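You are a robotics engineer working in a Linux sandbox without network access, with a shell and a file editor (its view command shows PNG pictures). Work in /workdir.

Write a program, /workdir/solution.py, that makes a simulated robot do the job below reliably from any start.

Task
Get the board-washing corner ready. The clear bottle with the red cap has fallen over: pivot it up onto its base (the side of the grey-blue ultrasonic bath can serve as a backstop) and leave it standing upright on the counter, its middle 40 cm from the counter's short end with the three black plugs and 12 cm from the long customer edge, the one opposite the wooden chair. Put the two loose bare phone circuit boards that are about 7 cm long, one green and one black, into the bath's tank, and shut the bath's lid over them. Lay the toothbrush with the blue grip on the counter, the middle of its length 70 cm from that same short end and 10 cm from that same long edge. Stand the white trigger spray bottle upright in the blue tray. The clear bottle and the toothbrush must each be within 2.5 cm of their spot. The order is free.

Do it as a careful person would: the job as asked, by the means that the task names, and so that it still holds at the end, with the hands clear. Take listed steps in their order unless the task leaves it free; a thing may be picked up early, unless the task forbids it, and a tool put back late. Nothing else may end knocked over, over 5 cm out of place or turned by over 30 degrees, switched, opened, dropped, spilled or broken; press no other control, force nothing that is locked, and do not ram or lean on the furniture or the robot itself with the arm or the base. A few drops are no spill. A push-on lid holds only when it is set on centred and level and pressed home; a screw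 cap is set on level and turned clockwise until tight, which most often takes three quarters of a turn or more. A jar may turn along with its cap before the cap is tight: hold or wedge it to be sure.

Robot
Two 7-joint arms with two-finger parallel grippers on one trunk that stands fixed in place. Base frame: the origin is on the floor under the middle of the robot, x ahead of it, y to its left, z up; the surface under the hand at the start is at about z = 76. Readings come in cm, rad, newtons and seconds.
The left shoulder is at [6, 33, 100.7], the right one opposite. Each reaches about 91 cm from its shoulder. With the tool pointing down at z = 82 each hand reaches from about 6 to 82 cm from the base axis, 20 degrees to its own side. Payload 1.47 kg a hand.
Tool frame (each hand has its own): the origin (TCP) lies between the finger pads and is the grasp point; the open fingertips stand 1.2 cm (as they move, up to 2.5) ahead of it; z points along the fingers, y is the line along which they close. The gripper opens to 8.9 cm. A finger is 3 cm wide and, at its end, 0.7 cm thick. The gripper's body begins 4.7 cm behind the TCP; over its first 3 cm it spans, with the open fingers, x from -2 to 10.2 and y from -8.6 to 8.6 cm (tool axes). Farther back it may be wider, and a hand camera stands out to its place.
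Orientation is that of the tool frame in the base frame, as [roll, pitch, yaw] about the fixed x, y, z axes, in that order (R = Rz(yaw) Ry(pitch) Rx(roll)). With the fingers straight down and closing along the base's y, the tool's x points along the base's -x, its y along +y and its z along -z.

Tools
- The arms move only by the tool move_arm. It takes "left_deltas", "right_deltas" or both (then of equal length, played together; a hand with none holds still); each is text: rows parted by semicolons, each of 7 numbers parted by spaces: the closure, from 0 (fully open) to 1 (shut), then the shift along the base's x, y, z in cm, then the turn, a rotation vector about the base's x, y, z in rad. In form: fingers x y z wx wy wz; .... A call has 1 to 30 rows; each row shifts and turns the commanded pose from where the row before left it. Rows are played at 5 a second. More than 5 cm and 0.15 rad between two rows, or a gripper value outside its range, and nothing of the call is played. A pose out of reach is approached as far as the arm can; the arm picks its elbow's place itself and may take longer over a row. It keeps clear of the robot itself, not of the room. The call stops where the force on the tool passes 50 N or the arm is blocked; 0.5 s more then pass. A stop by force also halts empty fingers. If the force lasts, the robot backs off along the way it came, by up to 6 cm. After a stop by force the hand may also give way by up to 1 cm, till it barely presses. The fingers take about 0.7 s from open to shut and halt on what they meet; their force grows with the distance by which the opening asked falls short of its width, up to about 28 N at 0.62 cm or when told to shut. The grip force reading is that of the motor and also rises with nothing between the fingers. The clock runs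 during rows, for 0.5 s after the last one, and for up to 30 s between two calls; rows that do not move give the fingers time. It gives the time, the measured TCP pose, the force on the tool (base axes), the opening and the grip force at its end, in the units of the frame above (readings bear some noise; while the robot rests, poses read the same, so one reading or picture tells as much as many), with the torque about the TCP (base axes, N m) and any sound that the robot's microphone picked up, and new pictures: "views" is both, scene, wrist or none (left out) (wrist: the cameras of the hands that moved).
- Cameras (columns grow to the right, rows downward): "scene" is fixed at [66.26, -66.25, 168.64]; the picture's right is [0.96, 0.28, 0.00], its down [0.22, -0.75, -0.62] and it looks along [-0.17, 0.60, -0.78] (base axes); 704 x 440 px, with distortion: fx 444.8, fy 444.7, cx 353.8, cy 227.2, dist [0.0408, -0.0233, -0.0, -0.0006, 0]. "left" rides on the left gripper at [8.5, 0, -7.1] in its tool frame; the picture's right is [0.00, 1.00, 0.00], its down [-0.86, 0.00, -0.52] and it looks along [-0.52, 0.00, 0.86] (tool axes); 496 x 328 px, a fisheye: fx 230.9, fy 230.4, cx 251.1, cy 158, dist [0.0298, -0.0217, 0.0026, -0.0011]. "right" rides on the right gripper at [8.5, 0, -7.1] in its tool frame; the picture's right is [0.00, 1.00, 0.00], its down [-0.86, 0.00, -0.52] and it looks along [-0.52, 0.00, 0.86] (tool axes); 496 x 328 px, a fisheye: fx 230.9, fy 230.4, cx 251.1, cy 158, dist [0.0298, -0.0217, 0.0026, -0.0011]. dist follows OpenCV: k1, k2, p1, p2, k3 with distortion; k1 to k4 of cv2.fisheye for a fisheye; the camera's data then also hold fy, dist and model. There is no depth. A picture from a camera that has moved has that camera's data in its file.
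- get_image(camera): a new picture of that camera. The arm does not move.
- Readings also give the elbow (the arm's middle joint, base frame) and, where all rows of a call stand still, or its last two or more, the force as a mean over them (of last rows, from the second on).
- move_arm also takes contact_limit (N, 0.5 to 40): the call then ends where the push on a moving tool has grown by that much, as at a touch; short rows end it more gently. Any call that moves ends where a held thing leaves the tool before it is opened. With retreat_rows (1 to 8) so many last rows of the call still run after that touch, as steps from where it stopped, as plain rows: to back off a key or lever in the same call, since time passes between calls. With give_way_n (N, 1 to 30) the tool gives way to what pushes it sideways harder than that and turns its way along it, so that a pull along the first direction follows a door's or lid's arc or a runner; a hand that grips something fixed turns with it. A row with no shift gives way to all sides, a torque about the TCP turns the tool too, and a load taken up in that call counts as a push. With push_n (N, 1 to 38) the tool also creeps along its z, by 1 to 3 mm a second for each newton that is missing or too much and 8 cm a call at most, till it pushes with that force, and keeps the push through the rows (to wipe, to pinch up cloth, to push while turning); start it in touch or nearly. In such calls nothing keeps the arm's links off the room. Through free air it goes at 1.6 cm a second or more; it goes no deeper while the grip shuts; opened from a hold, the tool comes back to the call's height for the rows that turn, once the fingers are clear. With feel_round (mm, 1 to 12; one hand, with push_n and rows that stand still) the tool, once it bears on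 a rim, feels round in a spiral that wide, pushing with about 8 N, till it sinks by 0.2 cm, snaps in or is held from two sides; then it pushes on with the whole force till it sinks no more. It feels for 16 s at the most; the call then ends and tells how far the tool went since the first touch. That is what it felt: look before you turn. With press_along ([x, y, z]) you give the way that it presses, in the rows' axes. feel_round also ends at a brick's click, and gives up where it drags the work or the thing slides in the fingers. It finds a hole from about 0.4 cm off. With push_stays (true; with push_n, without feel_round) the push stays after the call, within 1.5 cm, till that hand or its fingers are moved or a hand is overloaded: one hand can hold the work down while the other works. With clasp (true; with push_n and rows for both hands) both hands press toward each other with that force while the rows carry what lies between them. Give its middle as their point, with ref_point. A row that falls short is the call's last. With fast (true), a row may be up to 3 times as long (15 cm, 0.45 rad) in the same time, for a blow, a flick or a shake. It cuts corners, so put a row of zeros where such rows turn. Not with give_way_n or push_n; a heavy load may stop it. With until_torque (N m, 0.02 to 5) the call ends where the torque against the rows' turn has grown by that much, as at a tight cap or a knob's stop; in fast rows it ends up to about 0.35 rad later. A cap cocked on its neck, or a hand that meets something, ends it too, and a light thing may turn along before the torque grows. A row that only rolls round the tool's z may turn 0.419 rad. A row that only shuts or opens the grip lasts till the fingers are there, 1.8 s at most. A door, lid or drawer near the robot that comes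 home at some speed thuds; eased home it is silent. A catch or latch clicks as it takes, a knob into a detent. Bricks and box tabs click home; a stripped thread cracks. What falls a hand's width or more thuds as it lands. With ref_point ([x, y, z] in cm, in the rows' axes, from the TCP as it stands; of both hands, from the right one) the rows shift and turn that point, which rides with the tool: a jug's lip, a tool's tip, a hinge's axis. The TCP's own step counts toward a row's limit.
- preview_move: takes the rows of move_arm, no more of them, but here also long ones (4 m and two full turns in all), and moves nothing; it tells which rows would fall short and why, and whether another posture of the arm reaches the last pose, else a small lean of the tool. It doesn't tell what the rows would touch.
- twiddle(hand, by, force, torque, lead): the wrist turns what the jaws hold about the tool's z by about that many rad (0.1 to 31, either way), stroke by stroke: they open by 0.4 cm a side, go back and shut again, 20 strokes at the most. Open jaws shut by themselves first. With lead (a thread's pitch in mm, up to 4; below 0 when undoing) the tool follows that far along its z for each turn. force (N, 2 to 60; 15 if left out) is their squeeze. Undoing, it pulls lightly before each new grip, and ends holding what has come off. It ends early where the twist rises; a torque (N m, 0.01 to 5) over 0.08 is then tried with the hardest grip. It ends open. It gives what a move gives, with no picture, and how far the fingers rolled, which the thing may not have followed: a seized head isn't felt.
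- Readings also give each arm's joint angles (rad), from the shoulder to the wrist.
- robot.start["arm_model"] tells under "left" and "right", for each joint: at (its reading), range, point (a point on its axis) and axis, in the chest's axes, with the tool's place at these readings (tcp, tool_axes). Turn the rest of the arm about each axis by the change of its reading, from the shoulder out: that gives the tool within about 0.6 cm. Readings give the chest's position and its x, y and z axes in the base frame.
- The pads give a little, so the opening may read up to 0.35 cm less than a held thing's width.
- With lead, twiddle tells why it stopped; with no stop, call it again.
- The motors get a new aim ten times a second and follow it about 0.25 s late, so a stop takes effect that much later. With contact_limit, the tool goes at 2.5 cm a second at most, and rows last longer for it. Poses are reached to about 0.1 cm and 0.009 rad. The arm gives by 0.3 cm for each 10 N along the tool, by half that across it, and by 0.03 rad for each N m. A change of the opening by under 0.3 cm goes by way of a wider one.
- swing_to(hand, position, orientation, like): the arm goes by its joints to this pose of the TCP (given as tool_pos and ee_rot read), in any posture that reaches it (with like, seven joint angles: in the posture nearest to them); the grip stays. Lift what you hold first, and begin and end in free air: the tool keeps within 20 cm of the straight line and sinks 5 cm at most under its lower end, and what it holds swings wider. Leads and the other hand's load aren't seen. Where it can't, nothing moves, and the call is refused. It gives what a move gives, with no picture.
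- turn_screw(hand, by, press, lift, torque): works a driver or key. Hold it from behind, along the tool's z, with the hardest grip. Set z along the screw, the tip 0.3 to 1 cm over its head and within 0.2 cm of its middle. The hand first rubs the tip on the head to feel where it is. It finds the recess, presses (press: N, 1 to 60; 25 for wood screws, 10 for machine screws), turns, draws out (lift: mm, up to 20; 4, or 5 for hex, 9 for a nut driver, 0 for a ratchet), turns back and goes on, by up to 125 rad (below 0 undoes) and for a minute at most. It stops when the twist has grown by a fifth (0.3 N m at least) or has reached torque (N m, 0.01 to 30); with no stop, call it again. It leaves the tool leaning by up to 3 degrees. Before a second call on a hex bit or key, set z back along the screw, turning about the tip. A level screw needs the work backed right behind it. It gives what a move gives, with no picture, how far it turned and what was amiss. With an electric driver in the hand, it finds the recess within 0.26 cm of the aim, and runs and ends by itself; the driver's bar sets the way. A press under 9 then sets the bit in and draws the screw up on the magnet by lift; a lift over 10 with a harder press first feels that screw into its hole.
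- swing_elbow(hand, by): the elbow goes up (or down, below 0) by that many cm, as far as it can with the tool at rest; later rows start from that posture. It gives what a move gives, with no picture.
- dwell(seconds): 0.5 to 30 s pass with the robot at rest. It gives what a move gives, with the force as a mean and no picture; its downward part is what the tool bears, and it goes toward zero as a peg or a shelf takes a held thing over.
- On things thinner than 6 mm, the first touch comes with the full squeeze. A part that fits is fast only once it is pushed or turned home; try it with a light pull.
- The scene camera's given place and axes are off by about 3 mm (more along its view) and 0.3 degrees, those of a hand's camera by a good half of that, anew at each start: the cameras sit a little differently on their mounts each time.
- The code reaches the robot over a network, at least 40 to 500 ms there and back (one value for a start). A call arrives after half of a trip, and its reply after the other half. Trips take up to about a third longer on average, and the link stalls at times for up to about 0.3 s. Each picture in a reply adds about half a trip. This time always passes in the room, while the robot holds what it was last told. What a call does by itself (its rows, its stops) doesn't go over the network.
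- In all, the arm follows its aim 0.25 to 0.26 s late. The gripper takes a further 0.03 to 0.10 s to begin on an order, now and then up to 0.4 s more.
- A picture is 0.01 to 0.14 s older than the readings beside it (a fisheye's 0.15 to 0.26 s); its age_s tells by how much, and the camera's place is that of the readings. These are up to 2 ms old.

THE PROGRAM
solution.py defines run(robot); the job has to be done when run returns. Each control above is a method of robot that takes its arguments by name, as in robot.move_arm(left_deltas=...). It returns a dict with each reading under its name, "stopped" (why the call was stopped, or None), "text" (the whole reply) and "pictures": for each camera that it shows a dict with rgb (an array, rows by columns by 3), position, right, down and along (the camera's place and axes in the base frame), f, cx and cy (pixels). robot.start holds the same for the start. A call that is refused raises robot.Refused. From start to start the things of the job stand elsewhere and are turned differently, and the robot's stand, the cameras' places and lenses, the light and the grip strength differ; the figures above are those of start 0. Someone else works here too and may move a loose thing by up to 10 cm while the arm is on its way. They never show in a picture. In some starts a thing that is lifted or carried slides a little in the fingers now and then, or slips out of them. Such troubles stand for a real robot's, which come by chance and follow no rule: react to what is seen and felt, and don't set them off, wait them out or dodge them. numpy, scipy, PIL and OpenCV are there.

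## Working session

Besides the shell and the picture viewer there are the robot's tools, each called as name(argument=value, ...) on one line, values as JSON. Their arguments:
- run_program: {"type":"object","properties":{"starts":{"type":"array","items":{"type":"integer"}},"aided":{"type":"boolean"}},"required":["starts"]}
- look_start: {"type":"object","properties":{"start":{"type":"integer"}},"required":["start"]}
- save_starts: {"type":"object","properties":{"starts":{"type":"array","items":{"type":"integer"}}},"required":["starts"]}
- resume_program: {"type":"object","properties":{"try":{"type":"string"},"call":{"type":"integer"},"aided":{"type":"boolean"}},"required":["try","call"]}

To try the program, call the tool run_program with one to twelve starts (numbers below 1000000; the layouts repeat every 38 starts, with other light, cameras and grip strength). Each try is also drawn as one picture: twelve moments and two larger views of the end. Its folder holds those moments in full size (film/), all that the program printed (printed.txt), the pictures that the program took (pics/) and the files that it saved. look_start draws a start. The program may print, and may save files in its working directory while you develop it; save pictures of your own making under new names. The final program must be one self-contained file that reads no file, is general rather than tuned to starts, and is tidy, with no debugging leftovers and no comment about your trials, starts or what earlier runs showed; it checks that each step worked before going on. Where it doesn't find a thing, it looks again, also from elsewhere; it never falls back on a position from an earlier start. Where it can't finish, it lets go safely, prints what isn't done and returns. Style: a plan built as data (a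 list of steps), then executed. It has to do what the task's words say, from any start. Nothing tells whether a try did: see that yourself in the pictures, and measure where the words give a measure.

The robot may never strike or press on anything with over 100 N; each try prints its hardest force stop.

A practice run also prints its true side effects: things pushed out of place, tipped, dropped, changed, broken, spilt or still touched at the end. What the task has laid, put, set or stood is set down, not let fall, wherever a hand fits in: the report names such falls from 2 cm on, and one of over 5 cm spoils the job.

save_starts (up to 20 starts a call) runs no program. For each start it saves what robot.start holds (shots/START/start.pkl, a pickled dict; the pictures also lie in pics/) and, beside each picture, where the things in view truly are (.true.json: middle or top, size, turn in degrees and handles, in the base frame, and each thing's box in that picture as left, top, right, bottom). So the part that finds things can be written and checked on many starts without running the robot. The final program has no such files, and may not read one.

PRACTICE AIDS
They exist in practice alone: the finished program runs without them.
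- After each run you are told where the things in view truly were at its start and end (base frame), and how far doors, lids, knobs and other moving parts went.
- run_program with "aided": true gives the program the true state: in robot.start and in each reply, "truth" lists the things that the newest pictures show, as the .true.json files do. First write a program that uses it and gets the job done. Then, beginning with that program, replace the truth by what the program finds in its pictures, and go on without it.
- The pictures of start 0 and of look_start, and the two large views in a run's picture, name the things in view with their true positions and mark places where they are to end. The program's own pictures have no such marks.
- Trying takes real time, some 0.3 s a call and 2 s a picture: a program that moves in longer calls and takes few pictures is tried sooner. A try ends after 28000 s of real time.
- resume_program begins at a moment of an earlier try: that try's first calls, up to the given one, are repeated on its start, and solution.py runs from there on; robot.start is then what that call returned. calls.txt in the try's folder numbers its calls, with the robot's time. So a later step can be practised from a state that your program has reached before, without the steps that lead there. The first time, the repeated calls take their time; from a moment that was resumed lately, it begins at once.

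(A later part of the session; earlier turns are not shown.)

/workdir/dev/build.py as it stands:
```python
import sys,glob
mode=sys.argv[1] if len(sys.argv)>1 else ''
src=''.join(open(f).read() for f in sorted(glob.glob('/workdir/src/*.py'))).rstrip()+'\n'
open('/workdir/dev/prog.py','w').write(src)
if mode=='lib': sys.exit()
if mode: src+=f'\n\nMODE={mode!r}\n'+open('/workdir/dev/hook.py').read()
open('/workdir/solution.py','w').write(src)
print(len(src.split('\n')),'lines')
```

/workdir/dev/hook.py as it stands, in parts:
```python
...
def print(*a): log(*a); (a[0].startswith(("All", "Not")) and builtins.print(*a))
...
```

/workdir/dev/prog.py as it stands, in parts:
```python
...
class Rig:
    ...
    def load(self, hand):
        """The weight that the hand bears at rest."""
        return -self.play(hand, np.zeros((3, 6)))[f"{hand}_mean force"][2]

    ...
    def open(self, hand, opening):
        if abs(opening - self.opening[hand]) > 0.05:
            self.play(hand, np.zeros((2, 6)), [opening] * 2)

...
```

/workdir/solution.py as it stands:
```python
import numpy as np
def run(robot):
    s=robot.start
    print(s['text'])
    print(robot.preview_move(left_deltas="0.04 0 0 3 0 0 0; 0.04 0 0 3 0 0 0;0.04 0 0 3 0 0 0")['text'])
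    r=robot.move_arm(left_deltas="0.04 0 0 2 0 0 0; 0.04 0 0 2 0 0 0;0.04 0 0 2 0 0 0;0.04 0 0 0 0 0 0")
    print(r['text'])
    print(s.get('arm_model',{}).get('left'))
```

```bash
cd /workdir; head -14 runs/018_start159/printed.txt; python3 - <<'E'
import json
for n in ('093','099','108'):
    j=json.load(open(f'/workdir/runs/017_start159/pics/{n}_left.json')); print(n,j)
E
```

```text
time_s: 241.2
left_tool_pos: [73.32, 15.31, 87.52]
left_ee_rot: [-3.142, 0.07, 0.033]
left_wrist_force: [-1.0, 0.5, 0.8]
left_torque: [0.03, -0.01, 0.01]
left_grip_width: 8.61
left_grip_force: 0.7
left_joint angles: [0.258, 1.269, -0.063, 0.288, 0.079, 1.653, 0.274]
left_elbow: [34.52, 25.83, 104.28]
left hand out of reach, approached as far as the arm can: row 4 (row 4: the arm is stretched; short by 1.3 cm and 0.0 rad)
right_tool_pos: [25.99, -60.04, 118.01]
right_ee_rot: [3.14, 0.0, -0.871]
right_wrist_force: [1.6, -0.3, 0.4]
right_torque: [0.0, -0.02, 0.01]
093 {'position': [58.25, 2.98, 108.74], 'right': [0.0037, -1.0, -0.0017], 'down': [-0.86, -0.004, 0.5104], 'along': [-0.5104, -0.0004, -0.86], 'f': 230.9, 'cx': 251.1, 'cy': 158.0, 'fy': 230.4, 'dist': [0.0298, -0.0217, 0.0026, -0.0011], 'model': 'fisheye', 'age_s': 0.237}
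099 {'position': [48.25, 14.34, 92.26], 'right': [-0.3876, 0.9218, 0.0028], 'down': [0.7269, 0.3037, 0.6159], 'along': [0.5669, 0.2408, -0.7878], 'f': 230.9, 'cx': 251.1, 'cy': 158.0, 'fy': 230.4, 'dist': [0.0298, -0.0217, 0.0026, -0.0011], 'model': 'fisheye', 'age_s': 0.249}
108 {'position': [80.72, 15.39, 109.67], 'right': [0.0273, -0.9996, 0.0002], 'down': [-0.9329, -0.0253, 0.3591], 'along': [-0.359, -0.0101, -0.9333], 'f': 230.9, 'cx': 251.1, 'cy': 158.0, 'fy': 230.4, 'dist': [0.0298, -0.0217, 0.0026, -0.0011], 'model': 'fisheye', 'age_s': 0.234}
```

```bash
cd /workdir; python3 dev/build.py dev
```

```text
1919 lines
```

run_program(starts=[159,165,158,164], aided=true)

```text
start 159: the program ran to its end; ended at 560 s after 238 calls; force stops 0; side effects: none; picture: runs/019_start159/film.png
truly, at the start (base frame, cm): bath fluid bottle middle [56.2, 10.1, 79.2], turned 97.0 degrees; customer side top [52.5, -33.0, 76.0], turned 90.0 degrees; corroded green phone board middle [57.9, 18.1, 76.1], turned 113.0 degrees; ultrasonic tank top [73.5, 15.0, 81.3], turned 90.0 degrees; corroded black phone board middle [44.6, 17.6, 76.1], turned 118.0 degrees; bath lid middle [67.2, 15.0, 91.7], turned to 100.0 degrees (shut 0.0, open 100.0); board brush middle [77.5, -20.0, 76.8], turned 82.0 degrees; alcohol spray middle [51.7, -68.1, 89.5], turned 135.0 degrees; blue parts tray top [62.0, -17.0, 76.3], turned 90.0 degrees; lid middle [47.1, 9.0, 79.1], turned 97.0 degrees
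truly, at the end (base frame, cm): bath fluid bottle middle [52.1, 6.7, 85.9], turned 152.0 degrees; customer side top [52.5, -33.0, 76.0], turned 90.0 degrees; bath lid middle [74.0, 15.0, 86.3], turned to -0.0 degrees (shut 0.0, open 100.0); board brush middle [49.9, -23.3, 76.8], turned 82.0 degrees; alcohol spray middle [61.4, -17.4, 89.9], turned 93.0 degrees; blue parts tray top [61.1, -17.0, 76.3], turned 90.0 degrees
truly, parts that move: bath lid turns from 0 (shut) to 100 (open) degrees: 100 at the start, -0 to 100 on the way, -0 at the end; alcohol spray trigger turns from 0 (shut) to 20 (open) degrees: -0 at the start, -0 to -0 on the way, -0 at the end; bath start key slides from 0 (shut) to 2 (open) mm: -0 at the start, -0 to -0 on the way, -0 at the end; warmer key slides from 0 (shut) to 2 (open) mm: -0 at the start, -0 to -0 on the way, -0 at the end; tweezer leg turns from 0 (shut) to 3 (open) degrees: -0 at the start, -0 to -0 on the way, -0 at the end; fan key slides from 0 (shut) to 2 (open) mm: -0 at the start, -0 to -0 on the way, -0 at the end
All steps are done.

start 165: the program ran to its end; ended at 515 s after 192 calls; force stops 0; side effects: none; picture: runs/019_start165/film.png
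truly, at the start (base frame, cm): bath fluid bottle middle [52.8, 19.9, 79.2], turned 90.0 degrees; customer side top [47.5, -28.0, 76.0], turned 90.0 degrees; corroded green phone board middle [41.3, 31.4, 76.1], turned -75.0 degrees; ultrasonic tank top [68.5, 20.0, 81.3], turned 90.0 degrees; corroded black phone board middle [55.8, 27.3, 76.1], turned 22.0 degrees; bath lid middle [62.2, 20.0, 91.7], turned to 100.0 degrees (shut 0.0, open 100.0); board brush middle [72.5, -15.0, 76.8], turned 82.0 degrees; alcohol spray middle [55.5, -60.1, 89.5], turned -88.0 degrees; blue parts tray top [56.3, -15.7, 76.3], turned 87.0 degrees; lid middle [43.6, 19.9, 79.1], turned 90.0 degrees; blue parts tray middle [56.3, -15.7, 76.8], turned 87.0 degrees; black phone battery middle [66.0, -12.5, 76.3], turned 86.0 degrees
truly, at the end (base frame, cm): bath fluid bottle middle [47.1, 11.8, 85.9], turned 4.0 degrees; customer side top [47.5, -28.0, 76.0], turned 90.0 degrees; bath lid middle [68.8, 20.0, 86.3], turned to -0.0 degrees (shut 0.0, open 100.0); board brush middle [45.3, -18.2, 76.8], turned 83.0 degrees; alcohol spray middle [56.1, -15.0, 89.9], turned -100.0 degrees; blue parts tray top [56.3, -15.7, 76.3], turned 87.0 degrees
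truly, parts that move: bath lid turns from 0 (shut) to 100 (open) degrees: 100 at the start, -0 to 100 on the way, -0 at the end; alcohol spray trigger turns from 0 (shut) to 20 (open) degrees: -0 at the start, -0 to -0 on the way, -0 at the end; bath start key slides from 0 (shut) to 2 (open) mm: -0 at the start, -0 to -0 on the way, -0 at the end; warmer key slides from 0 (shut) to 2 (open) mm: -0 at the start, -0 to -0 on the way, -0 at the end; tweezer leg turns from 0 (shut) to 3 (open) degrees: -0 at the start, -0 to -0 on the way, -0 at the end
All steps are done.

start 158: the program ran to its end; ended at 416 s after 172 calls; force stops 0; side effects: none; picture: runs/019_start158/film.png
truly, at the start (base frame, cm): bath fluid bottle middle [52.8, 14.9, 79.2], turned 90.0 degrees; customer side top [47.5, -33.0, 76.0], turned 90.0 degrees; corroded green phone board middle [56.8, 21.0, 76.1], turned 161.0 degrees; ultrasonic tank top [68.5, 15.0, 81.3], turned 90.0 degrees; corroded black phone board middle [54.4, 31.8, 76.1], turned 1.0 degrees; bath lid middle [62.2, 15.0, 91.7], turned to 100.0 degrees (shut 0.0, open 100.0); board brush middle [72.5, -20.0, 76.8], turned 82.0 degrees; alcohol spray middle [47.7, -72.3, 89.5], turned -165.0 degrees; blue parts tray top [57.0, -17.0, 76.3], turned 90.0 degrees; lid middle [43.6, 14.9, 79.1], turned 90.0 degrees; blue parts tray middle [57.0, -17.0, 76.8], turned 90.0 degrees
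truly, at the end (base frame, cm): bath fluid bottle middle [47.4, 6.8, 85.9], turned 3.0 degrees; customer side top [47.5, -33.0, 76.0], turned 90.0 degrees; bath lid middle [69.0, 15.0, 86.3], turned to -0.0 degrees (shut 0.0, open 100.0); board brush middle [45.5, -23.2, 76.8], turned 82.0 degrees; alcohol spray middle [56.8, -16.7, 89.9], turned -91.0 degrees; blue parts tray top [57.0, -17.0, 76.3], turned 90.0 degrees
truly, parts that move: bath lid turns from 0 (shut) to 100 (open) degrees: 100 at the start, -0 to 100 on the way, -0 at the end; alcohol spray trigger turns from 0 (shut) to 20 (open) degrees: -0 at the start, -0 to -0 on the way, -0 at the end; bath start key slides from 0 (shut) to 2 (open) mm: -0 at the start, -0 to -0 on the way, -0 at the end; warmer key slides from 0 (shut) to 2 (open) mm: -0 at the start, -0 to -0 on the way, -0 at the end; tweezer leg turns from 0 (shut) to 3 (open) degrees: -0 at the start, -0 to -0 on the way, -0 at the end; fan key slides from 0 (shut) to 2 (open) mm: -0 at the start, -0 to -0 on the way, -0 at the end
All steps are done.

start 164: the program ran to its end; ended at 673 s after 273 calls; force stops 0; side effects: none; picture: runs/019_start164/film.png
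truly, at the start (base frame, cm): bath fluid bottle middle [57.8, 24.9, 79.2], turned 90.0 degrees; customer side top [52.5, -23.0, 76.0], turned 90.0 degrees; corroded green phone board middle [42.5, 39.9, 76.1], turned 109.0 degrees; ultrasonic tank top [73.5, 25.0, 81.3], turned 90.0 degrees; corroded black phone board middle [62.5, 32.0, 76.1], turned -115.0 degrees; bath lid middle [67.2, 25.0, 91.7], turned to 100.0 degrees (shut 0.0, open 100.0); board brush middle [77.5, -10.0, 76.8], turned 82.0 degrees; alcohol spray middle [58.7, -50.5, 89.5], turned 90.0 degrees; blue parts tray top [62.0, -7.0, 76.3], turned 90.0 degrees; lid middle [48.6, 24.9, 79.1], turned 90.0 degrees; blue parts tray middle [62.0, -7.0, 76.8], turned 90.0 degrees; ultrasonic bath middle [73.5, 22.2, 80.9], turned 90.0 degrees; bath start key middle [76.1, 14.3, 83.1], slid to -0.0 (shut 0.0, open 0.2)
truly, at the end (base frame, cm): bath fluid bottle middle [52.0, 17.0, 85.9], turned 4.0 degrees; customer side top [52.5, -23.0, 76.0], turned 90.0 degrees; ultrasonic tank top [73.5, 25.0, 81.3], turned 90.0 degrees; bath lid middle [74.0, 25.0, 86.3], turned to -0.0 degrees (shut 0.0, open 100.0); board brush middle [50.1, -12.6, 76.8], turned 80.0 degrees; alcohol spray middle [61.8, -7.2, 89.9], turned 93.0 degrees; blue parts tray top [62.0, -7.0, 76.3], turned 90.0 degrees
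truly, parts that move: bath lid turns from 0 (shut) to 100 (open) degrees: 100 at the start, -0 to 100 on the way, -0 at the end; bath start key slides from 0 (shut) to 2 (open) mm: -0 at the start, -0 to -0 on the way, -0 at the end; alcohol spray trigger turns from 0 (shut) to 20 (open) degrees: -0 at the start, -0 to -0 on the way, -0 at the end; warmer key slides from 0 (shut) to 2 (open) mm: -0 at the start, -0 to -0 on the way, -0 at the end; tweezer leg turns from 0 (shut) to 3 (open) degrees: -0 at the start, -0 to -0 on the way, -0 at the end
All steps are done.
```

```bash
cd /workdir; grep -n -B22 -A8 -m1 "fell short" runs/019_start159/log.txt | cut -c1-260; grep -c "fell short" runs/019_start159/log.txt; grep -n "out of reach" runs/019_start1*/log.txt | cut -c1-280 | head
```

```text
0
```

```bash
cd /workdir; for s in 165 158; do echo "#### $s"; sed -n '/== stand the spray/,$p' runs/019_start$s/log.txt | grep -v "kept\|brush\|bottle \|bath\|board" | cut -c1-200 | head -60; done
```

```text
#### 165
    #163 mo r t438 [45.59, -17.11, 84.38] F [0.05, -0.11, 0.18] q [-0.3  0.1  0.7  2.4 -0.1  0.7 -1. ] w 8.89 lim   
    #164 mo r t441 [50.93, -15.63, 114.21] F [0.4, -0.9, -0.7] q [-0.5 -0.4  0.7  2.   0.2  1.1  0.2] w 8.89 lim   
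    #165 mo r t442 [50.92, -15.65, 114.19] F [0.18, 0.14, -0.21] q [-0.5 -0.4  0.7  2.   0.2  1.1  0.2] w 8.89 lim   
      [look 32]
    #166 mo r t447 [38.19, -61.69, 113.98] F [0.1, -0.2, -0.2] q [-0.2 -0.7 -0.6  2.4  0.5  0.7 -1.2] w 8.89 lim   
    #167 mo r t448 [38.19, -61.67, 113.98] F [0.22, 0.04, -0.12] q [-0.2 -0.7 -0.6  2.4  0.5  0.7 -1.2] w 8.89 lim   
      [look 33]
    #168 mo r t451 [38.19, -61.67, 113.98] F [-0.11, -0.14, -0.11] q [-0.2 -0.7 -0.6  2.4  0.5  0.7 -1.2] w 6.41 lim   
    #169 mo r t455 [55.65, -60.58, 107.92] F [0.5, 0.2, 0.3] q [ 0.1  0.4 -0.8  1.3  0.3  1.6 -2.3] w 6.41 lim   
    #170 mo r t456 [55.64, -60.57, 107.93] F [-0.2, 0.14, -0.14] q [ 0.1  0.4 -0.8  1.3  0.3  1.6 -2.3] w 6.41 lim   
      [look 34]
    #171 preview every row is in reach
    #172 mo r t458 [55.51, -60.65, 108.01] F [0.6, -0.1, 0.4] q [ 0.1  0.4 -0.8  1.3  0.3  1.6 -2.3] w 6.41 lim   
    #173 mo r t463 [55.45, -60.71, 99.02] F [0.2, 0.2, 0.3] q [ 0.1  0.4 -0.8  1.6  0.3  1.3 -2.3] w 6.41 lim 3  
    #174 mo r t466 [55.48, -60.71, 99.04] F [0.32, 0.01, 0.01] q [ 0.1  0.4 -0.8  1.5  0.3  1.3 -2.3] w 3.28 lim   
    #175 mo r t467 [55.48, -60.62, 99.52] F [0.1, -0.2, -8.2] q [ 0.1  0.4 -0.8  1.6  0.3  1.3 -2.3] w 3.28 lim   
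    #176 mo r t468 [55.52, -60.62, 99.88] F [0.06, 0.02, -7.87] q [ 0.1  0.4 -0.8  1.5  0.3  1.3 -2.3] w 3.28 lim   
    #177 mo r t481 [55.76, -30.86, 99.72] F [0.1, 0.7, -7.2] q [ 0.6  0.1 -0.6  1.9  0.   1.2 -1.6] w 3.24 lim 5.739999999999999  
    #178 mo r t482 [55.77, -30.86, 99.74] F [-0.21, 0.07, -8.03] q [ 0.6  0.1 -0.6  1.9  0.   1.2 -1.6] w 3.24 lim   
    #179 mo r t484 [55.78, -30.9, 102.06] F [0.6, 0.9, -7.6] q [ 0.6  0.1 -0.6  1.8  0.   1.3 -1.6] w 3.24 lim 5.739999999999999  
    #180 mo r t486 [55.79, -30.9, 102.07] F [-0.18, -0.07, -7.86] q [ 0.6  0.1 -0.6  1.8  0.   1.3 -1.6] w 3.24 lim   
    #181 mo r t493 [55.87, -15.73, 101.88] F [-0.5, 0.1, -7.9] q [ 0.8  0.2 -0.5  1.7  0.1  1.3 -1.3] w 3.24 lim 5.739999999999999  
    #182 mo r t494 [55.88, -15.75, 101.92] F [-0.03, 0.04, -8.13] q [ 0.8  0.2 -0.5  1.7  0.1  1.3 -1.3] w 3.24 lim   
    #183 mo r t495 [55.88, -15.75, 101.92] F [-0.12, -0.02, -8.06] q [ 0.8  0.2 -0.5  1.7  0.1  1.3 -1.3] w 3.24 lim   
      [look 35]
    #184 mo r t498 [55.96, -15.88, 100.04] F [0.1, 0.9, -7.6] q [ 0.8  0.2 -0.5  1.7  0.1  1.3 -1.3] w 3.24 lim 3.5  
    #185 mo r t499 [55.9, -15.96, 99.45] F [-0.3, 0.4, -5.4] q [ 0.8  0.2 -0.5  1.7  0.1  1.2 -1.3] w 3.24 lim 3.5 TOUCH 
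    #186 mo r t501 [55.98, -15.91, 99.48] F [-0.06, 0.03, -1.09] q [ 0.8  0.2 -0.5  1.7  0.1  1.2 -1.3] w 6.4 lim   
    #187 mo r t503 [55.65, -15.94, 105.33] F [0.8, 0.5, -0.9] q [ 0.8  0.2 -0.5  1.6  0.1  1.4 -1.3] w 6.4 lim   
    #188 mo r t504 [55.65, -15.93, 105.31] F [-0.1, -0.16, 0.16] q [ 0.8  0.2 -0.5  1.6  0.1  1.4 -1.3] w 6.4 lim   
      [look 36]
== inspect the work (real 654 s)
    #189 mo r t506 [55.65, -15.94, 105.31] F [0.2, 0.04, -0.08] q [ 0.8  0.2 -0.5  1.6  0.1  1.4 -1.3] w 8.88 lim   
    #190 mo r t510 [44.38, -4.19, 114.01] F [1.1, -0.5, 0.1] q [ 0.9 -0.2 -0.1  1.9 -0.3  1.2  0.9] w 8.88 lim   
    #191 mo r t511 [44.38, -4.2, 113.99] F [0.43, -0.38, -0.14] q [ 0.9 -0.2 -0.1  1.9 -0.3  1.2  0.9] w 8.88 lim   
      [look 37]
      track sprayer m0.16 sh0.96 d0.61 [ 56.2  -15.39  76.  ] -96 err [0.17 0.06 0.  ] 4 0.3s
== draw the arms back (real 663 s)
    #192 sw r t515 [25.95, -60.05, 118.04] F [-0.9, -0.3, 0.3] q [-0.9 -0.4 -0.   1.8 -0.   1.7 -0. ] w 8.88 lim   
All steps are done.
#### 158
    #143 mo r t342 [45.09, -25.44, 84.6] F [0.04, 0.06, -0.08] q [-0.4 -0.   0.6  2.5  0.   0.7 -1.3] w 8.84 lim   
    #144 mo r t346 [52.11, -17.17, 114.03] F [-0.3, -0.4, 0.6] q [-0.6 -0.4  0.8  1.9  0.2  1.1  0.2] w 8.84 lim   
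    #145 mo r t347 [52.1, -17.19, 114.01] F [-0.09, 0.08, 0.01] q [-0.6 -0.4  0.8  1.9  0.2  1.1  0.2] w 8.84 lim   
      [look 24]
    #146 mo r t351 [42.65, -56.4, 113.96] F [-0.5, 0.2, -0.2] q [-1.3 -0.9  0.8  2.4 -0.1  0.6  0.8] w 8.84 lim   
    #147 mo r t352 [42.65, -56.36, 113.96] F [0.19, 0.12, -0.2] q [-1.3 -0.9  0.8  2.4 -0.1  0.6  0.8] w 8.84 lim   
      [look 25]
      track sprayer m0.18 sh1.00 d0.67 [ 47.36 -72.84  76.  ] -164 err [ 0.09 -0.42  0.  ] 1 0.4s
    #148 mo r t354 [42.66, -56.36, 113.96] F [0.13, -0.21, -0.12] q [-1.3 -0.9  0.8  2.4 -0.1  0.6  0.8] w 6.36 lim   
    #149 mo r t358 [47.27, -72.84, 107.91] F [-0.9, 0.1, 0.2] q [-0.9  0.4  0.2  1.3 -0.1  1.5 -1. ] w 6.36 lim   
    #150 mo r t359 [47.29, -72.84, 107.96] F [0.13, 0.21, 0.3] q [-0.9  0.4  0.2  1.3 -0.1  1.5 -1. ] w 6.36 lim   
      [look 26]
    #151 preview every row is in reach
    #152 mo r t361 [47.4, -72.79, 107.99] F [-0.4, -0.1, 0.1] q [-0.9  0.4  0.2  1.2 -0.1  1.5 -1. ] w 6.36 lim   
    #153 mo r t365 [47.34, -72.92, 98.91] F [0.7, 0.0, 0.2] q [-1.   0.4  0.3  1.5 -0.1  1.3 -1. ] w 6.36 lim 3  
    #154 mo r t367 [47.34, -72.88, 98.94] F [-0.3, 0.4, 0.19] q [-1.   0.4  0.3  1.5 -0.1  1.3 -1. ] w 3.28 lim   
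    #155 mo r t368 [47.35, -72.77, 99.83] F [-0.8, -0.7, -7.0] q [-1.   0.4  0.3  1.5 -0.1  1.3 -1. ] w 3.28 lim   
    #156 mo r t369 [47.37, -72.82, 99.81] F [0.23, 0.05, -7.76] q [-1.   0.4  0.3  1.5 -0.1  1.3 -1. ] w 3.28 lim   
    #157 mo r t387 [54.49, -31.95, 99.78] F [-0.1, -0.2, -7.9] q [-0.6  0.   0.6  1.9 -0.   1.2 -1.2] w 3.28 lim 5.739999999999999  
    #158 mo r t388 [54.48, -31.96, 99.77] F [0.06, -0.12, -7.65] q [-0.6  0.   0.6  1.9 -0.   1.2 -1.2] w 3.28 lim   
    #159 mo r t390 [54.46, -31.91, 102.13] F [-1.2, -0.4, -7.0] q [-0.6  0.   0.6  1.9 -0.   1.3 -1.2] w 3.28 lim 5.739999999999999  
    #160 mo r t391 [54.46, -31.91, 102.14] F [-0.15, -0.27, -8.19] q [-0.6  0.   0.6  1.9 -0.   1.3 -1.2] w 3.28 lim   
    #161 mo r t398 [57.06, -16.97, 101.94] F [0.4, -0.5, -7.8] q [-0.4  0.3  0.8  1.6 -0.2  1.3 -1.1] w 3.28 lim 5.739999999999999  
    #162 mo r t399 [57.06, -16.98, 101.94] F [-0.16, -0.06, -7.98] q [-0.4  0.3  0.8  1.6 -0.2  1.3 -1.1] w 3.28 lim   
    #163 mo r t400 [57.06, -16.98, 101.94] F [0.01, -0.08, -7.66] q [-0.4  0.3  0.8  1.6 -0.2  1.3 -1.1] w 3.28 lim   
      [look 27]
    #164 mo r t402 [57.0, -17.04, 99.86] F [0.3, 0.0, -8.2] q [-0.4  0.3  0.8  1.7 -0.2  1.3 -1.1] w 3.28 lim 3.5  
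    #165 mo r t403 [57.15, -17.07, 99.36] F [-0.4, -0.1, -6.5] q [-0.4  0.3  0.8  1.7 -0.2  1.2 -1.1] w 3.28 lim 3.5 TOUCH 
    #166 mo r t404 [57.15, -17.07, 99.36] F [-0.1, -0.01, -1.03] q [-0.4  0.3  0.8  1.7 -0.2  1.2 -1.1] w 6.44 lim   
    #167 mo r t406 [56.89, -17.17, 105.33] F [0.0, -0.6, 0.6] q [-0.4  0.2  0.8  1.6 -0.2  1.4 -1.1] w 6.44 lim   
    #168 mo r t407 [56.89, -17.19, 105.32] F [0.16, 0.12, -0.12] q [-0.4  0.2  0.8  1.6 -0.2  1.4 -1.1] w 6.44 lim   
      [look 28]
== inspect the work (real 510 s)
    #169 mo r t409 [56.89, -17.18, 105.32] F [-0.17, 0.13, -0.13] q [-0.4  0.2  0.8  1.6 -0.2  1.4 -1.1] w 8.87 lim   
    #170 mo r t412 [44.38, -9.21, 114.08] F [0.1, -0.8, 0.5] q [-0.5 -0.6  0.8  2.   0.3  1.2  0.3] w 8.87 lim   
    #171 mo r t414 [44.38, -9.2, 114.06] F [-0.2, -0.09, -0.05] q [-0.5 -0.6  0.8  2.   0.3  1.2  0.3] w 8.87 lim   
      [look 29]
      track sprayer m0.14 sh0.91 d0.61 [ 57.22 -17.38  76.  ] -88 err [ 0.43 -0.23  0.  ] 3 0.4s
== draw the arms back (real 519 s)
    #172 sw r t416 [25.82, -60.06, 118.02] F [0.3, 0.4, -0.3] q [-0.9 -0.4 -0.   1.8 -0.   1.7 -0.1] w 8.87 lim   
All steps are done.
```

```bash
cd /workdir; cat > solution.py <<'E'
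def run(robot):
    print("\n".join(l[:200] for l in robot.start['text'].split("\n") if not l.startswith(("right_","chest"))))
E
cat runs/017_start165/printed.txt; cat runs/017_start165/calls.txt | awk '{printf "%s:%s:%s ", $1,$2,substr($4,1,2)}' | cut -c1700-6000; echo; ls runs/017_start165/pics | grep png | tr '\n' ' '
```

```text
stand the spray bottle in the tray: the tray is not to be seen
stand the spray bottle in the tray: the tray is not to be seen
stand the spray bottle in the tray: the tray is not to be seen
Not done: stand the spray bottle in the tray
 142:367.4:mo 143:369.2:mo 144:370.6:mo 145:377.7:mo 146:379.1:mo 147:380.3:mo 148:382.6:mo 149:384.3:mo 150:385.9:mo 151:387.6:mo 152:388.8:mo 153:393.7:mo 154:396.5:sw 155:398.1:mo 156:399.3:mo 157:400.5:mo 158:402.7:mo 159:403.9:mo 160:406.0:mo 161:407.2:mo 162:410.1:mo 163:411.3:mo 164:414.6:sw 165:416.4:mo 166:421.6:mo 167:422.8:mo 168:425.7:sw 169:428.6:mo 170:429.8:mo 171:432.8:sw 172:436.7:mo 173:437.9:mo 174:441.6:mo 175:442.8:mo 176:446.2:mo 177:447.4:mo 178:450.3:sw 179:453.1:mo 180:454.3:mo 181:460.5:mo 182:461.6:mo 183:464.5:mo 184:465.7:mo 185:468.5:mo 186:469.7:mo 187:471.8:mo 188:473.0:mo 189:475.9:mo 190:477.0:mo 191:479.6:sw 192:484.8:mo 193:486.0:mo 194:489.2:sw 195:492.2:mo 196:493.4:mo 197:496.1:sw 198:500.1:mo 199:501.3:mo 200:505.0:mo 201:506.2:mo 202:509.6:mo 203:510.7:mo 204:513.4:sw 205:516.0:mo 206:517.1:mo 207:523.2:mo 208:524.4:mo 209:527.1:mo 210:528.3:mo 211:531.0:mo 212:532.2:mo 213:534.2:mo 214:535.4:mo 215:537.9:mo 216:539.1:mo 217:541.5:sw 218:546.6:mo 219:547.8:mo 220:551.0:sw 221:554.2:mo 222:555.4:mo 223:558.1:sw 224:562.1:mo 225:563.3:mo 226:566.5:mo 227:567.7:mo 228:570.8:mo 229:572.0:mo 230:574.7:sw 231:577.3:mo 232:578.5:mo 233:584.6:mo 234:585.8:mo 235:589.6:sw 

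000_left.png 000_right.png 000_scene.png 006_left.png 006_scene.png 010_right.png 010_scene.png 013_right.png 013_scene.png 018_left.png 018_scene.png 028_left.png 028_scene.png 035_left.png 035_scene.png 040_left.png 040_scene.png 050_left.png 050_scene.png 055_left.png 055_scene.png 061_left.png 061_scene.png 094_left.png 094_scene.png 097_left.png 097_scene.png 100_left.png 100_scene.png 110_left.png 110_scene.png 115_left.png 115_scene.png 118_left.png 118_scene.png 126_left.png 126_scene.png 131_right.png 131_scene.png 140_right.png 140_scene.png 147_right.png 147_scene.png 150_right.png 150_scene.png 152_right.png 152_scene.png 155_right.png 155_scene.png 169_right.png 169_scene.png 174_right.png 174_scene.png 179_right.png 179_scene.png 181_right.png 181_scene.png 183_right.png 183_scene.png 185_right.png 185_scene.png 189_left.png 189_scene.png 192_right.png 192_scene.png 195_left.png 195_scene.png 197_left.png 197_scene.png 199_left.png 199_scene.png 202_right.png 202_scene.png 204_right.png 204_scene.png 206_right.png 206_scene.png 208_right.png 208_scene.png 210_right.png 210_scene.png 212_right.png 212_scene.png 215_left.png 215_scene.png 218_right.png 218_scene.png 221_left.png 221_scene.png 223_left.png 223_scene.png 225_left.png 225_scene.png 228_right.png 228_scene.png 230_right.png 230_scene.png 232_right.png 232_scene.png 234_right.png 234_scene.png 236_right.png 236_scene.png 238_right.png 238_scene.png 241_left.png 241_scene.png 244_right.png 244_scene.png 247_left.png 247_scene.png 249_left.png 249_scene.png 251_left.png 251_scene.png 254_right.png 254_scene.png 256_right.png 256_scene.png 
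```

resume_program(try="017_start159", call=90)

```text
start 159: the program ran to its end; ended at 235 s after 0 calls; force stops 0; side effects: wet board is still touched; picture: runs/020_start159/film.png
truly, at the start (base frame, cm): bath fluid bottle middle [56.2, 10.1, 79.2], turned 97.0 degrees; customer side top [52.5, -33.0, 76.0], turned 90.0 degrees; corroded green phone board middle [57.9, 18.1, 76.1], turned 113.0 degrees; ultrasonic tank top [73.5, 15.0, 81.3], turned 90.0 degrees; corroded black phone board middle [44.6, 17.6, 76.1], turned 118.0 degrees; bath lid middle [67.2, 15.0, 91.7], turned to 100.0 degrees (shut 0.0, open 100.0); board brush middle [77.5, -20.0, 76.8], turned 82.0 degrees; alcohol spray middle [51.7, -68.1, 89.5], turned 135.0 degrees; blue parts tray top [62.0, -17.0, 76.3], turned 90.0 degrees; lid middle [47.1, 9.0, 79.1], turned 97.0 degrees
truly, at the end (base frame, cm): bath fluid bottle middle [50.1, 2.9, 85.9], turned 152.0 degrees; customer side top [52.5, -33.0, 76.0], turned 90.0 degrees; corroded green phone board middle [73.8, 15.3, 81.9], turned -87.0 degrees; corroded black phone board middle [74.4, 15.3, 81.5], turned 92.0 degrees; bath lid middle [67.2, 15.0, 91.7], turned to 100.0 degrees (shut 0.0, open 100.0); board brush middle [77.5, -20.0, 76.8], turned 82.0 degrees; alcohol spray middle [51.7, -68.1, 89.5], turned 135.0 degrees; blue parts tray top [62.0, -17.0, 76.3], turned 90.0 degrees; ultrasonic bath middle [73.5, 12.3, 80.9], turned 90.0 degrees; bath start key middle [76.1, 4.3, 83.1], slid to -0.0 (shut 0.0, open 0.2); battery charger cord middle [82.7, 24.9, 77.2]; ultrasonic bath cord middle [72.4, 33.7, 78.0]; battery charger middle [83.6, -1.5, 77.2], turned 90.0 degrees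; screen warmer middle [93.8, 19.5, 79.3], turned 90.0 degrees; warmer key middle [96.3, 10.2, 81.6], slid to -0.0 (shut 0.0, open 0.2); blue phone battery middle [71.5, -7.5, 76.3], turned 104.0 degrees
truly, parts that move: bath lid turns from 0 (shut) to 100 (open) degrees: 100 at the start, 100 to 100 on the way, 100 at the end; alcohol spray trigger turns from 0 (shut) to 20 (open) degrees: -0 at the start, -0 to -0 on the way, -0 at the end; bath start key slides from 0 (shut) to 2 (open) mm: -0 at the start, -0 to -0 on the way, -0 at the end; warmer key slides from 0 (shut) to 2 (open) mm: -0 at the start, -0 to -0 on the way, -0 at the end
time_s: 234.8
left_tool_pos: [73.53, 15.35, 83.75]
left_ee_rot: [3.14, 0.066, 0.033]
left_wrist_force: [-0.5, 0.7, 2.8]
left_torque: [0.08, 0.01, 0.0]
left_grip_width: 7.21
left_grip_force: 26.4
left_joint angles: [0.283, 1.122, -0.094, 0.668, 0.106, 1.417, 0.251]
left_elbow: [33.62, 25.53, 108.58]
left joints allow a turn about the tool's z of: [3.491, -2.967]
```

```bash
cd /workdir; cat dev/mont.py; cat runs/017_start165/calls.txt | awk '{printf "%s:%s:%s ", $1,$2,substr($4,1,2)}' | cut -c1450-1720; python3 - <<'E'
from PIL import Image
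d='/workdir/runs/017_start165/pics/'
ims=[Image.open(d+f'{n}_right.png') for n in ('155','169','174')]
sc=[Image.open(d+f'{n}_scene.png').crop((230,130,560,390)).resize((496,390)) for n in ('155','169','174')]
W=Image.new('RGB',(496*3,328+390))
for i,(a,b) in enumerate(zip(ims,sc)): W.paste(a,(496*i,0)); W.paste(b,(496*i,328))
W.save('/workdir/v/a.png')
import json
for n in ('155','169','174'): print(json.load(open(d+f'{n}_right.json'))['position'])
E
```

```text
import cv2,sys,numpy as np
def mont(files,out,cols=3,scale=1.0,labels=None):
    ims=[]
    for i,f in enumerate(files):
        im=cv2.imread(f) if isinstance(f,str) else f.copy()
        if scale!=1: im=cv2.resize(im,None,fx=scale,fy=scale,interpolation=cv2.INTER_CUBIC if scale>1 else cv2.INTER_AREA)
        cv2.putText(im,str(labels[i] if labels else i),(5,20),0,0.6,(0,255,255),2)
        ims.append(im)
    h=max(i.shape[0] for i in ims);w=max(i.shape[1] for i in ims)
    rows=(len(ims)+cols-1)//cols
    M=np.zeros((rows*h,cols*w,3),np.uint8)
    for i,im in enumerate(ims):
        M[i//cols*h:i//cols*h+im.shape[0],i%cols*w:i%cols*w+im.shape[1]]=im
    cv2.imwrite(out,M)
if __name__=='__main__':
    cam=sys.argv[1]; ss=sys.argv[3:]
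    mont([f'shots/{s}/pics/000_{cam}.png' for s in ss],sys.argv[2],3,1.0,ss)
:mo 123:316.6:mo 124:318.0:mo 125:319.8:mo 126:321.0:mo 127:323.6:mo 128:327.1:mo 129:328.3:mo 130:333.0:mo 131:334.2:mo 132:336.4:mo 133:340.3:mo 134:341.5:mo 135:342.2:pr 136:343.4:mo 137:348.0:mo 138:350.6:mo 139:351.8:mo 140:353.2:mo 141:366.0:mo 142:367.4:mo 143:369
[54.7, -51.92, 114.9]
[56.21, -7.18, 109.22]
[56.1, -7.13, 112.35]
```

View /workdir/v/a.png

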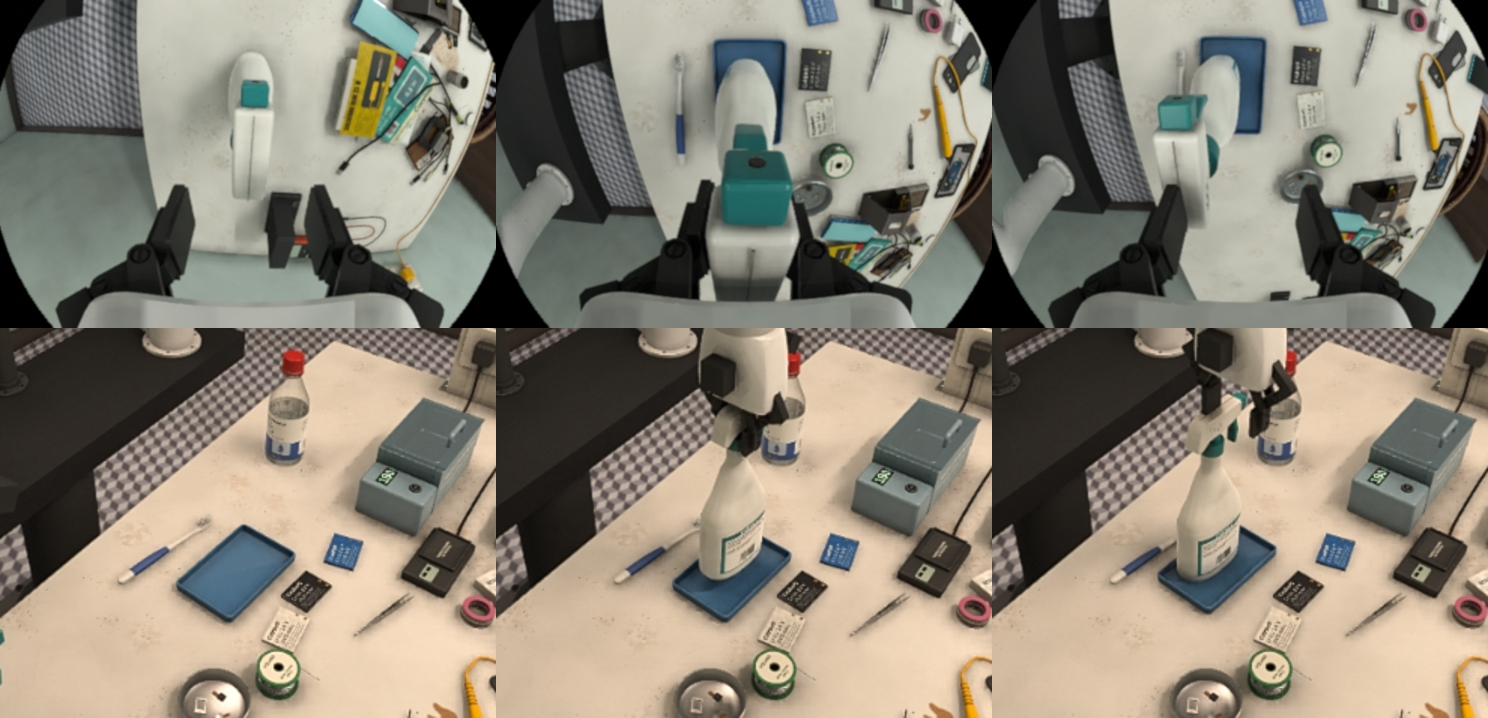

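```bash
cd /workdir; sed -n '/== stand the spray/,$p' runs/019_start159/log.txt | grep "    #" | tail -14 | cut -c1-170; cat > solution.py <<'E'
import numpy as np
def show(r):
    t={x['name']:x for x in r.get('truth') or []}
    print(r['time_s'], r['right_tool_pos'], r['right_ee_rot'], 'F',r['right_wrist_force'], 'T',r['right_torque'], 'w',r['right_grip_width'], r['right_grip_force'], r['stopped'], [(k,v.get('middle') or v.get('top')) for k,v in t.items() if 'spray' in k or 'tray' in k])
def run(robot):
    show(robot.start)
    g=1-1.65/8.9
    show(robot.move_arm(right_deltas=f"{g} 0 0 0 0 0 0",views='both'))
    g=1-6.4/8.9
    show(robot.move_arm(right_deltas=f"{g} 0 0 0 0 0 0;{g} 0 0 0 0 0 0",views='both'))
    show(robot.move_arm(right_deltas=f"{g} 0 0 0 0 0 0;{g} 0 0 0 0 0 0",views='both'))
E
```

```text
    #225 mo r t537 [60.03, -16.94, 102.04] F [-0.1, 0.2, -8.2] q [-0.1  0.3  0.5  1.5 -0.2  1.3  2. ] w 3.27 lim 5.739999999999999  
    #226 mo r t538 [60.02, -16.95, 102.0] F [-0.09, -0.01, -7.88] q [-0.1  0.3  0.5  1.5 -0.2  1.3  2. ] w 3.27 lim   
    #227 mo r t540 [61.77, -16.99, 101.93] F [0.4, -0.6, -8.3] q [-0.1  0.4  0.5  1.4 -0.2  1.4  2. ] w 3.27 lim 5.739999999999999  
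    #228 mo r t541 [61.77, -16.98, 101.95] F [0.12, 0.18, -7.85] q [-0.1  0.4  0.5  1.4 -0.2  1.4  2. ] w 3.27 lim   
    #229 mo r t542 [61.77, -16.98, 101.95] F [0.21, -0.01, -7.94] q [-0.1  0.4  0.5  1.4 -0.2  1.4  2. ] w 3.27 lim   
    #230 mo r t544 [61.77, -16.94, 99.96] F [-0.4, 0.0, -7.8] q [-0.1  0.4  0.5  1.5 -0.2  1.3  2. ] w 3.27 lim 3.5  
    #231 mo r t546 [61.8, -16.94, 99.03] F [0.4, 0.8, -6.6] q [-0.2  0.4  0.6  1.5 -0.2  1.3  2. ] w 3.27 lim 3.5 TOUCH 
    #232 mo r t548 [61.75, -16.97, 99.05] F [-0.14, -0.09, -1.81] q [-0.2  0.4  0.6  1.5 -0.2  1.3  2. ] w 6.41 lim   
    #233 mo r t550 [61.81, -16.93, 105.38] F [-1.2, -0.2, 0.2] q [-0.1  0.4  0.5  1.3 -0.2  1.5  2. ] w 6.41 lim   
    #234 mo r t551 [61.81, -16.93, 105.34] F [-0.06, 0.0, -0.15] q [-0.1  0.4  0.5  1.3 -0.2  1.5  2. ] w 6.41 lim   
    #235 mo r t553 [61.81, -16.93, 105.35] F [0.07, -0.13, -0.24] q [-0.1  0.4  0.5  1.3 -0.2  1.5  2. ] w 8.9 lim   
    #236 mo r t556 [48.82, -9.24, 113.99] F [-0.8, -0.9, 0.0] q [-0.1 -0.3  0.6  1.9 -0.   1.1  0.5] w 8.9 lim   
    #237 mo r t558 [48.84, -9.25, 114.0] F [-0.06, 0.09, -0.04] q [-0.1 -0.3  0.6  1.9 -0.   1.1  0.5] w 8.9 lim   
    #238 sw r t560 [25.86, -60.01, 118.05] F [-0.1, 0.8, -0.4] q [-0.9 -0.4 -0.   1.8 -0.   1.7 -0.1] w 8.9 lim   
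```

resume_program(try="017_start165", call=149, aided=true)

```text
start 165: the program ran to its end; ended at 389 s after 3 calls; force stops 0; side effects: spirit spray is still touched; picture: runs/021_start165/film.png
truly, at the start (base frame, cm): bath fluid bottle middle [52.8, 19.9, 79.2], turned 90.0 degrees; customer side top [47.5, -28.0, 76.0], turned 90.0 degrees; corroded green phone board middle [41.3, 31.4, 76.1], turned -75.0 degrees; ultrasonic tank top [68.5, 20.0, 81.3], turned 90.0 degrees; corroded black phone board middle [55.8, 27.3, 76.1], turned 22.0 degrees; bath lid middle [62.2, 20.0, 91.7], turned to 100.0 degrees (shut 0.0, open 100.0); board brush middle [72.5, -15.0, 76.8], turned 82.0 degrees; alcohol spray middle [55.5, -60.1, 89.5], turned -88.0 degrees; blue parts tray top [56.3, -15.7, 76.3], turned 87.0 degrees; lid middle [43.6, 19.9, 79.1], turned 90.0 degrees; blue parts tray middle [56.3, -15.7, 76.8], turned 87.0 degrees; black phone battery middle [66.0, -12.5, 76.3], turned 86.0 degrees
truly, at the end (base frame, cm): bath fluid bottle middle [47.2, 12.0, 85.9], turned 4.0 degrees; customer side top [47.5, -28.0, 76.0], turned 90.0 degrees; corroded green phone board middle [68.3, 20.0, 81.5], turned -89.0 degrees; corroded black phone board middle [69.0, 19.8, 81.8], turned -85.0 degrees; bath lid middle [69.0, 20.0, 86.3], turned to -0.0 degrees (shut 0.0, open 100.0); board brush middle [45.3, -18.1, 76.8], turned 81.0 degrees; alcohol spray middle [53.7, -15.4, 90.0], turned -96.0 degrees; blue parts tray top [54.6, -15.5, 76.3], turned 86.0 degrees; alcohol spray trigger middle [54.8, -11.8, 99.0], turned to -0.0 degrees (shut 0.0, open 20.0); blue parts tray middle [54.6, -15.5, 76.8], turned 86.0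 degrees; black phone battery middle [66.0, -12.5, 76.3], turned 86.0 degrees; white phone battery middle [67.3, -20.0, 76.3], turned 99.0 degrees; blue phone battery middle [66.5, -2.5, 76.3], turned 104.0 degrees; solder reel middle [71.8, -27.5, 77.5], turned 90.0 degrees; lid middle [47.2, 12.0, 95.0], turned 4.0 degrees; dead camera module middle [66.1, -33.9, 76.7], turned -180.0 degrees
truly, parts that move: bath lid turns from 0 (shut) to 100 (open) degrees: 100 at the start, -0 to 100 on the way, -0 at the end; alcohol spray trigger turns from 0 (shut) to 20 (open) degrees: -0 at the start, -0 to -0 on the way, -0 at the end; bath start key slides from 0 (shut) to 2 (open) mm: -0 at the start, -0 to -0 on the way, -0 at the end; warmer key slides from 0 (shut) to 2 (open) mm: -0 at the start, -0 to -0 on the way, -0 at the end; tweezer leg turns from 0 (shut) to 3 (open) degrees: -0 at the start, -0 to -0 on the way, -0 at the end
384.3 [55.81, -15.79, 99.49] [3.142, 0.002, 1.513] F [-0.9, -0.4, -5.1] T [0.02, 0.0, -0.01] w 3.29 28.0 stopped in row 5 (right hand): the force on the tool changed by as much as was asked; the commanded pose now lies on the row's line, as far along as the tool got [('alcohol spray', None), ('blue parts tray', None), ('alcohol spray trigger', None)]
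385.3 [55.82, -15.8, 99.49] [3.142, 0.002, 1.513] F [0.2, 0.7, -6.1] T [0.07, 0.02, 0.01] w 3.29 27.6 None [('alcohol spray', None), ('blue parts tray', None), ('alcohol spray trigger', None)]
387.1 [55.82, -15.79, 99.53] [3.142, 0.002, 1.513] F [-0.3, -0.1, 0.7] T [0.03, 0.04, 0.01] w 6.35 0.3 None [('alcohol spray', None), ('blue parts tray', None), ('alcohol spray trigger', None)]
388.6 [55.81, -15.8, 99.48] [3.142, 0.002, 1.513] F [-0.4, -0.3, 0.4] T [0.0, 0.02, 0.0] w 6.35 0.2 None [('alcohol spray', None), ('blue parts tray', None), ('alcohol spray trigger', None)]
```

```bash
cd /workdir; cat > solution.py <<'E'
import numpy as np
def show(r):
    t={x['name']:x for x in r.get('truth') or []}
    print(r['time_s'], r['right_tool_pos'], 'F',r['right_wrist_force'], 'T',r['right_torque'], 'w',r['right_grip_width'], r['right_grip_force'], [{a:b for a,b in v.items() if a not in ('name','box_px','box')} for k,v in t.items() if k in ('alcohol spray','blue parts tray')])
def run(robot):
    show(robot.start)
    for w in (3.0,3.6,4.2,5.0,6.4):
        g=1-w/8.9
        show(robot.move_arm(right_deltas=f"{g} 0 0 0 0 0 0",views='both'))
    show(robot.move_arm(right_deltas=f"{g} 0 0 0 0 0 0;{g} 0 0 0 0 0 0",views='both'))
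    show(robot.move_arm(right_deltas=f"{g} 0 0 0 0 0 0;{g} 0 0 0 0 0 0",views='both'))
E
python3 - <<'E'
from PIL import Image
import glob
d='/workdir/runs/021_start165/pics/'
fs=sorted(glob.glob(d+'*_right.png'))[-3:]
print(fs)
ims=[Image.open(f) for f in fs]
sc=[Image.open(f.replace('right','scene')).crop((270,150,470,330)).resize((496,446),Image.BICUBIC) for f in fs]
W=Image.new('RGB',(496*3,328+446))
for i,(a,b) in enumerate(zip(ims,sc)): W.paste(a,(496*i,0)); W.paste(b,(496*i,328))
W.save('/workdir/v/a.png')
E
```

```text
['/workdir/runs/021_start165/pics/184_right.png', '/workdir/runs/021_start165/pics/185_right.png', '/workdir/runs/021_start165/pics/186_right.png']
```

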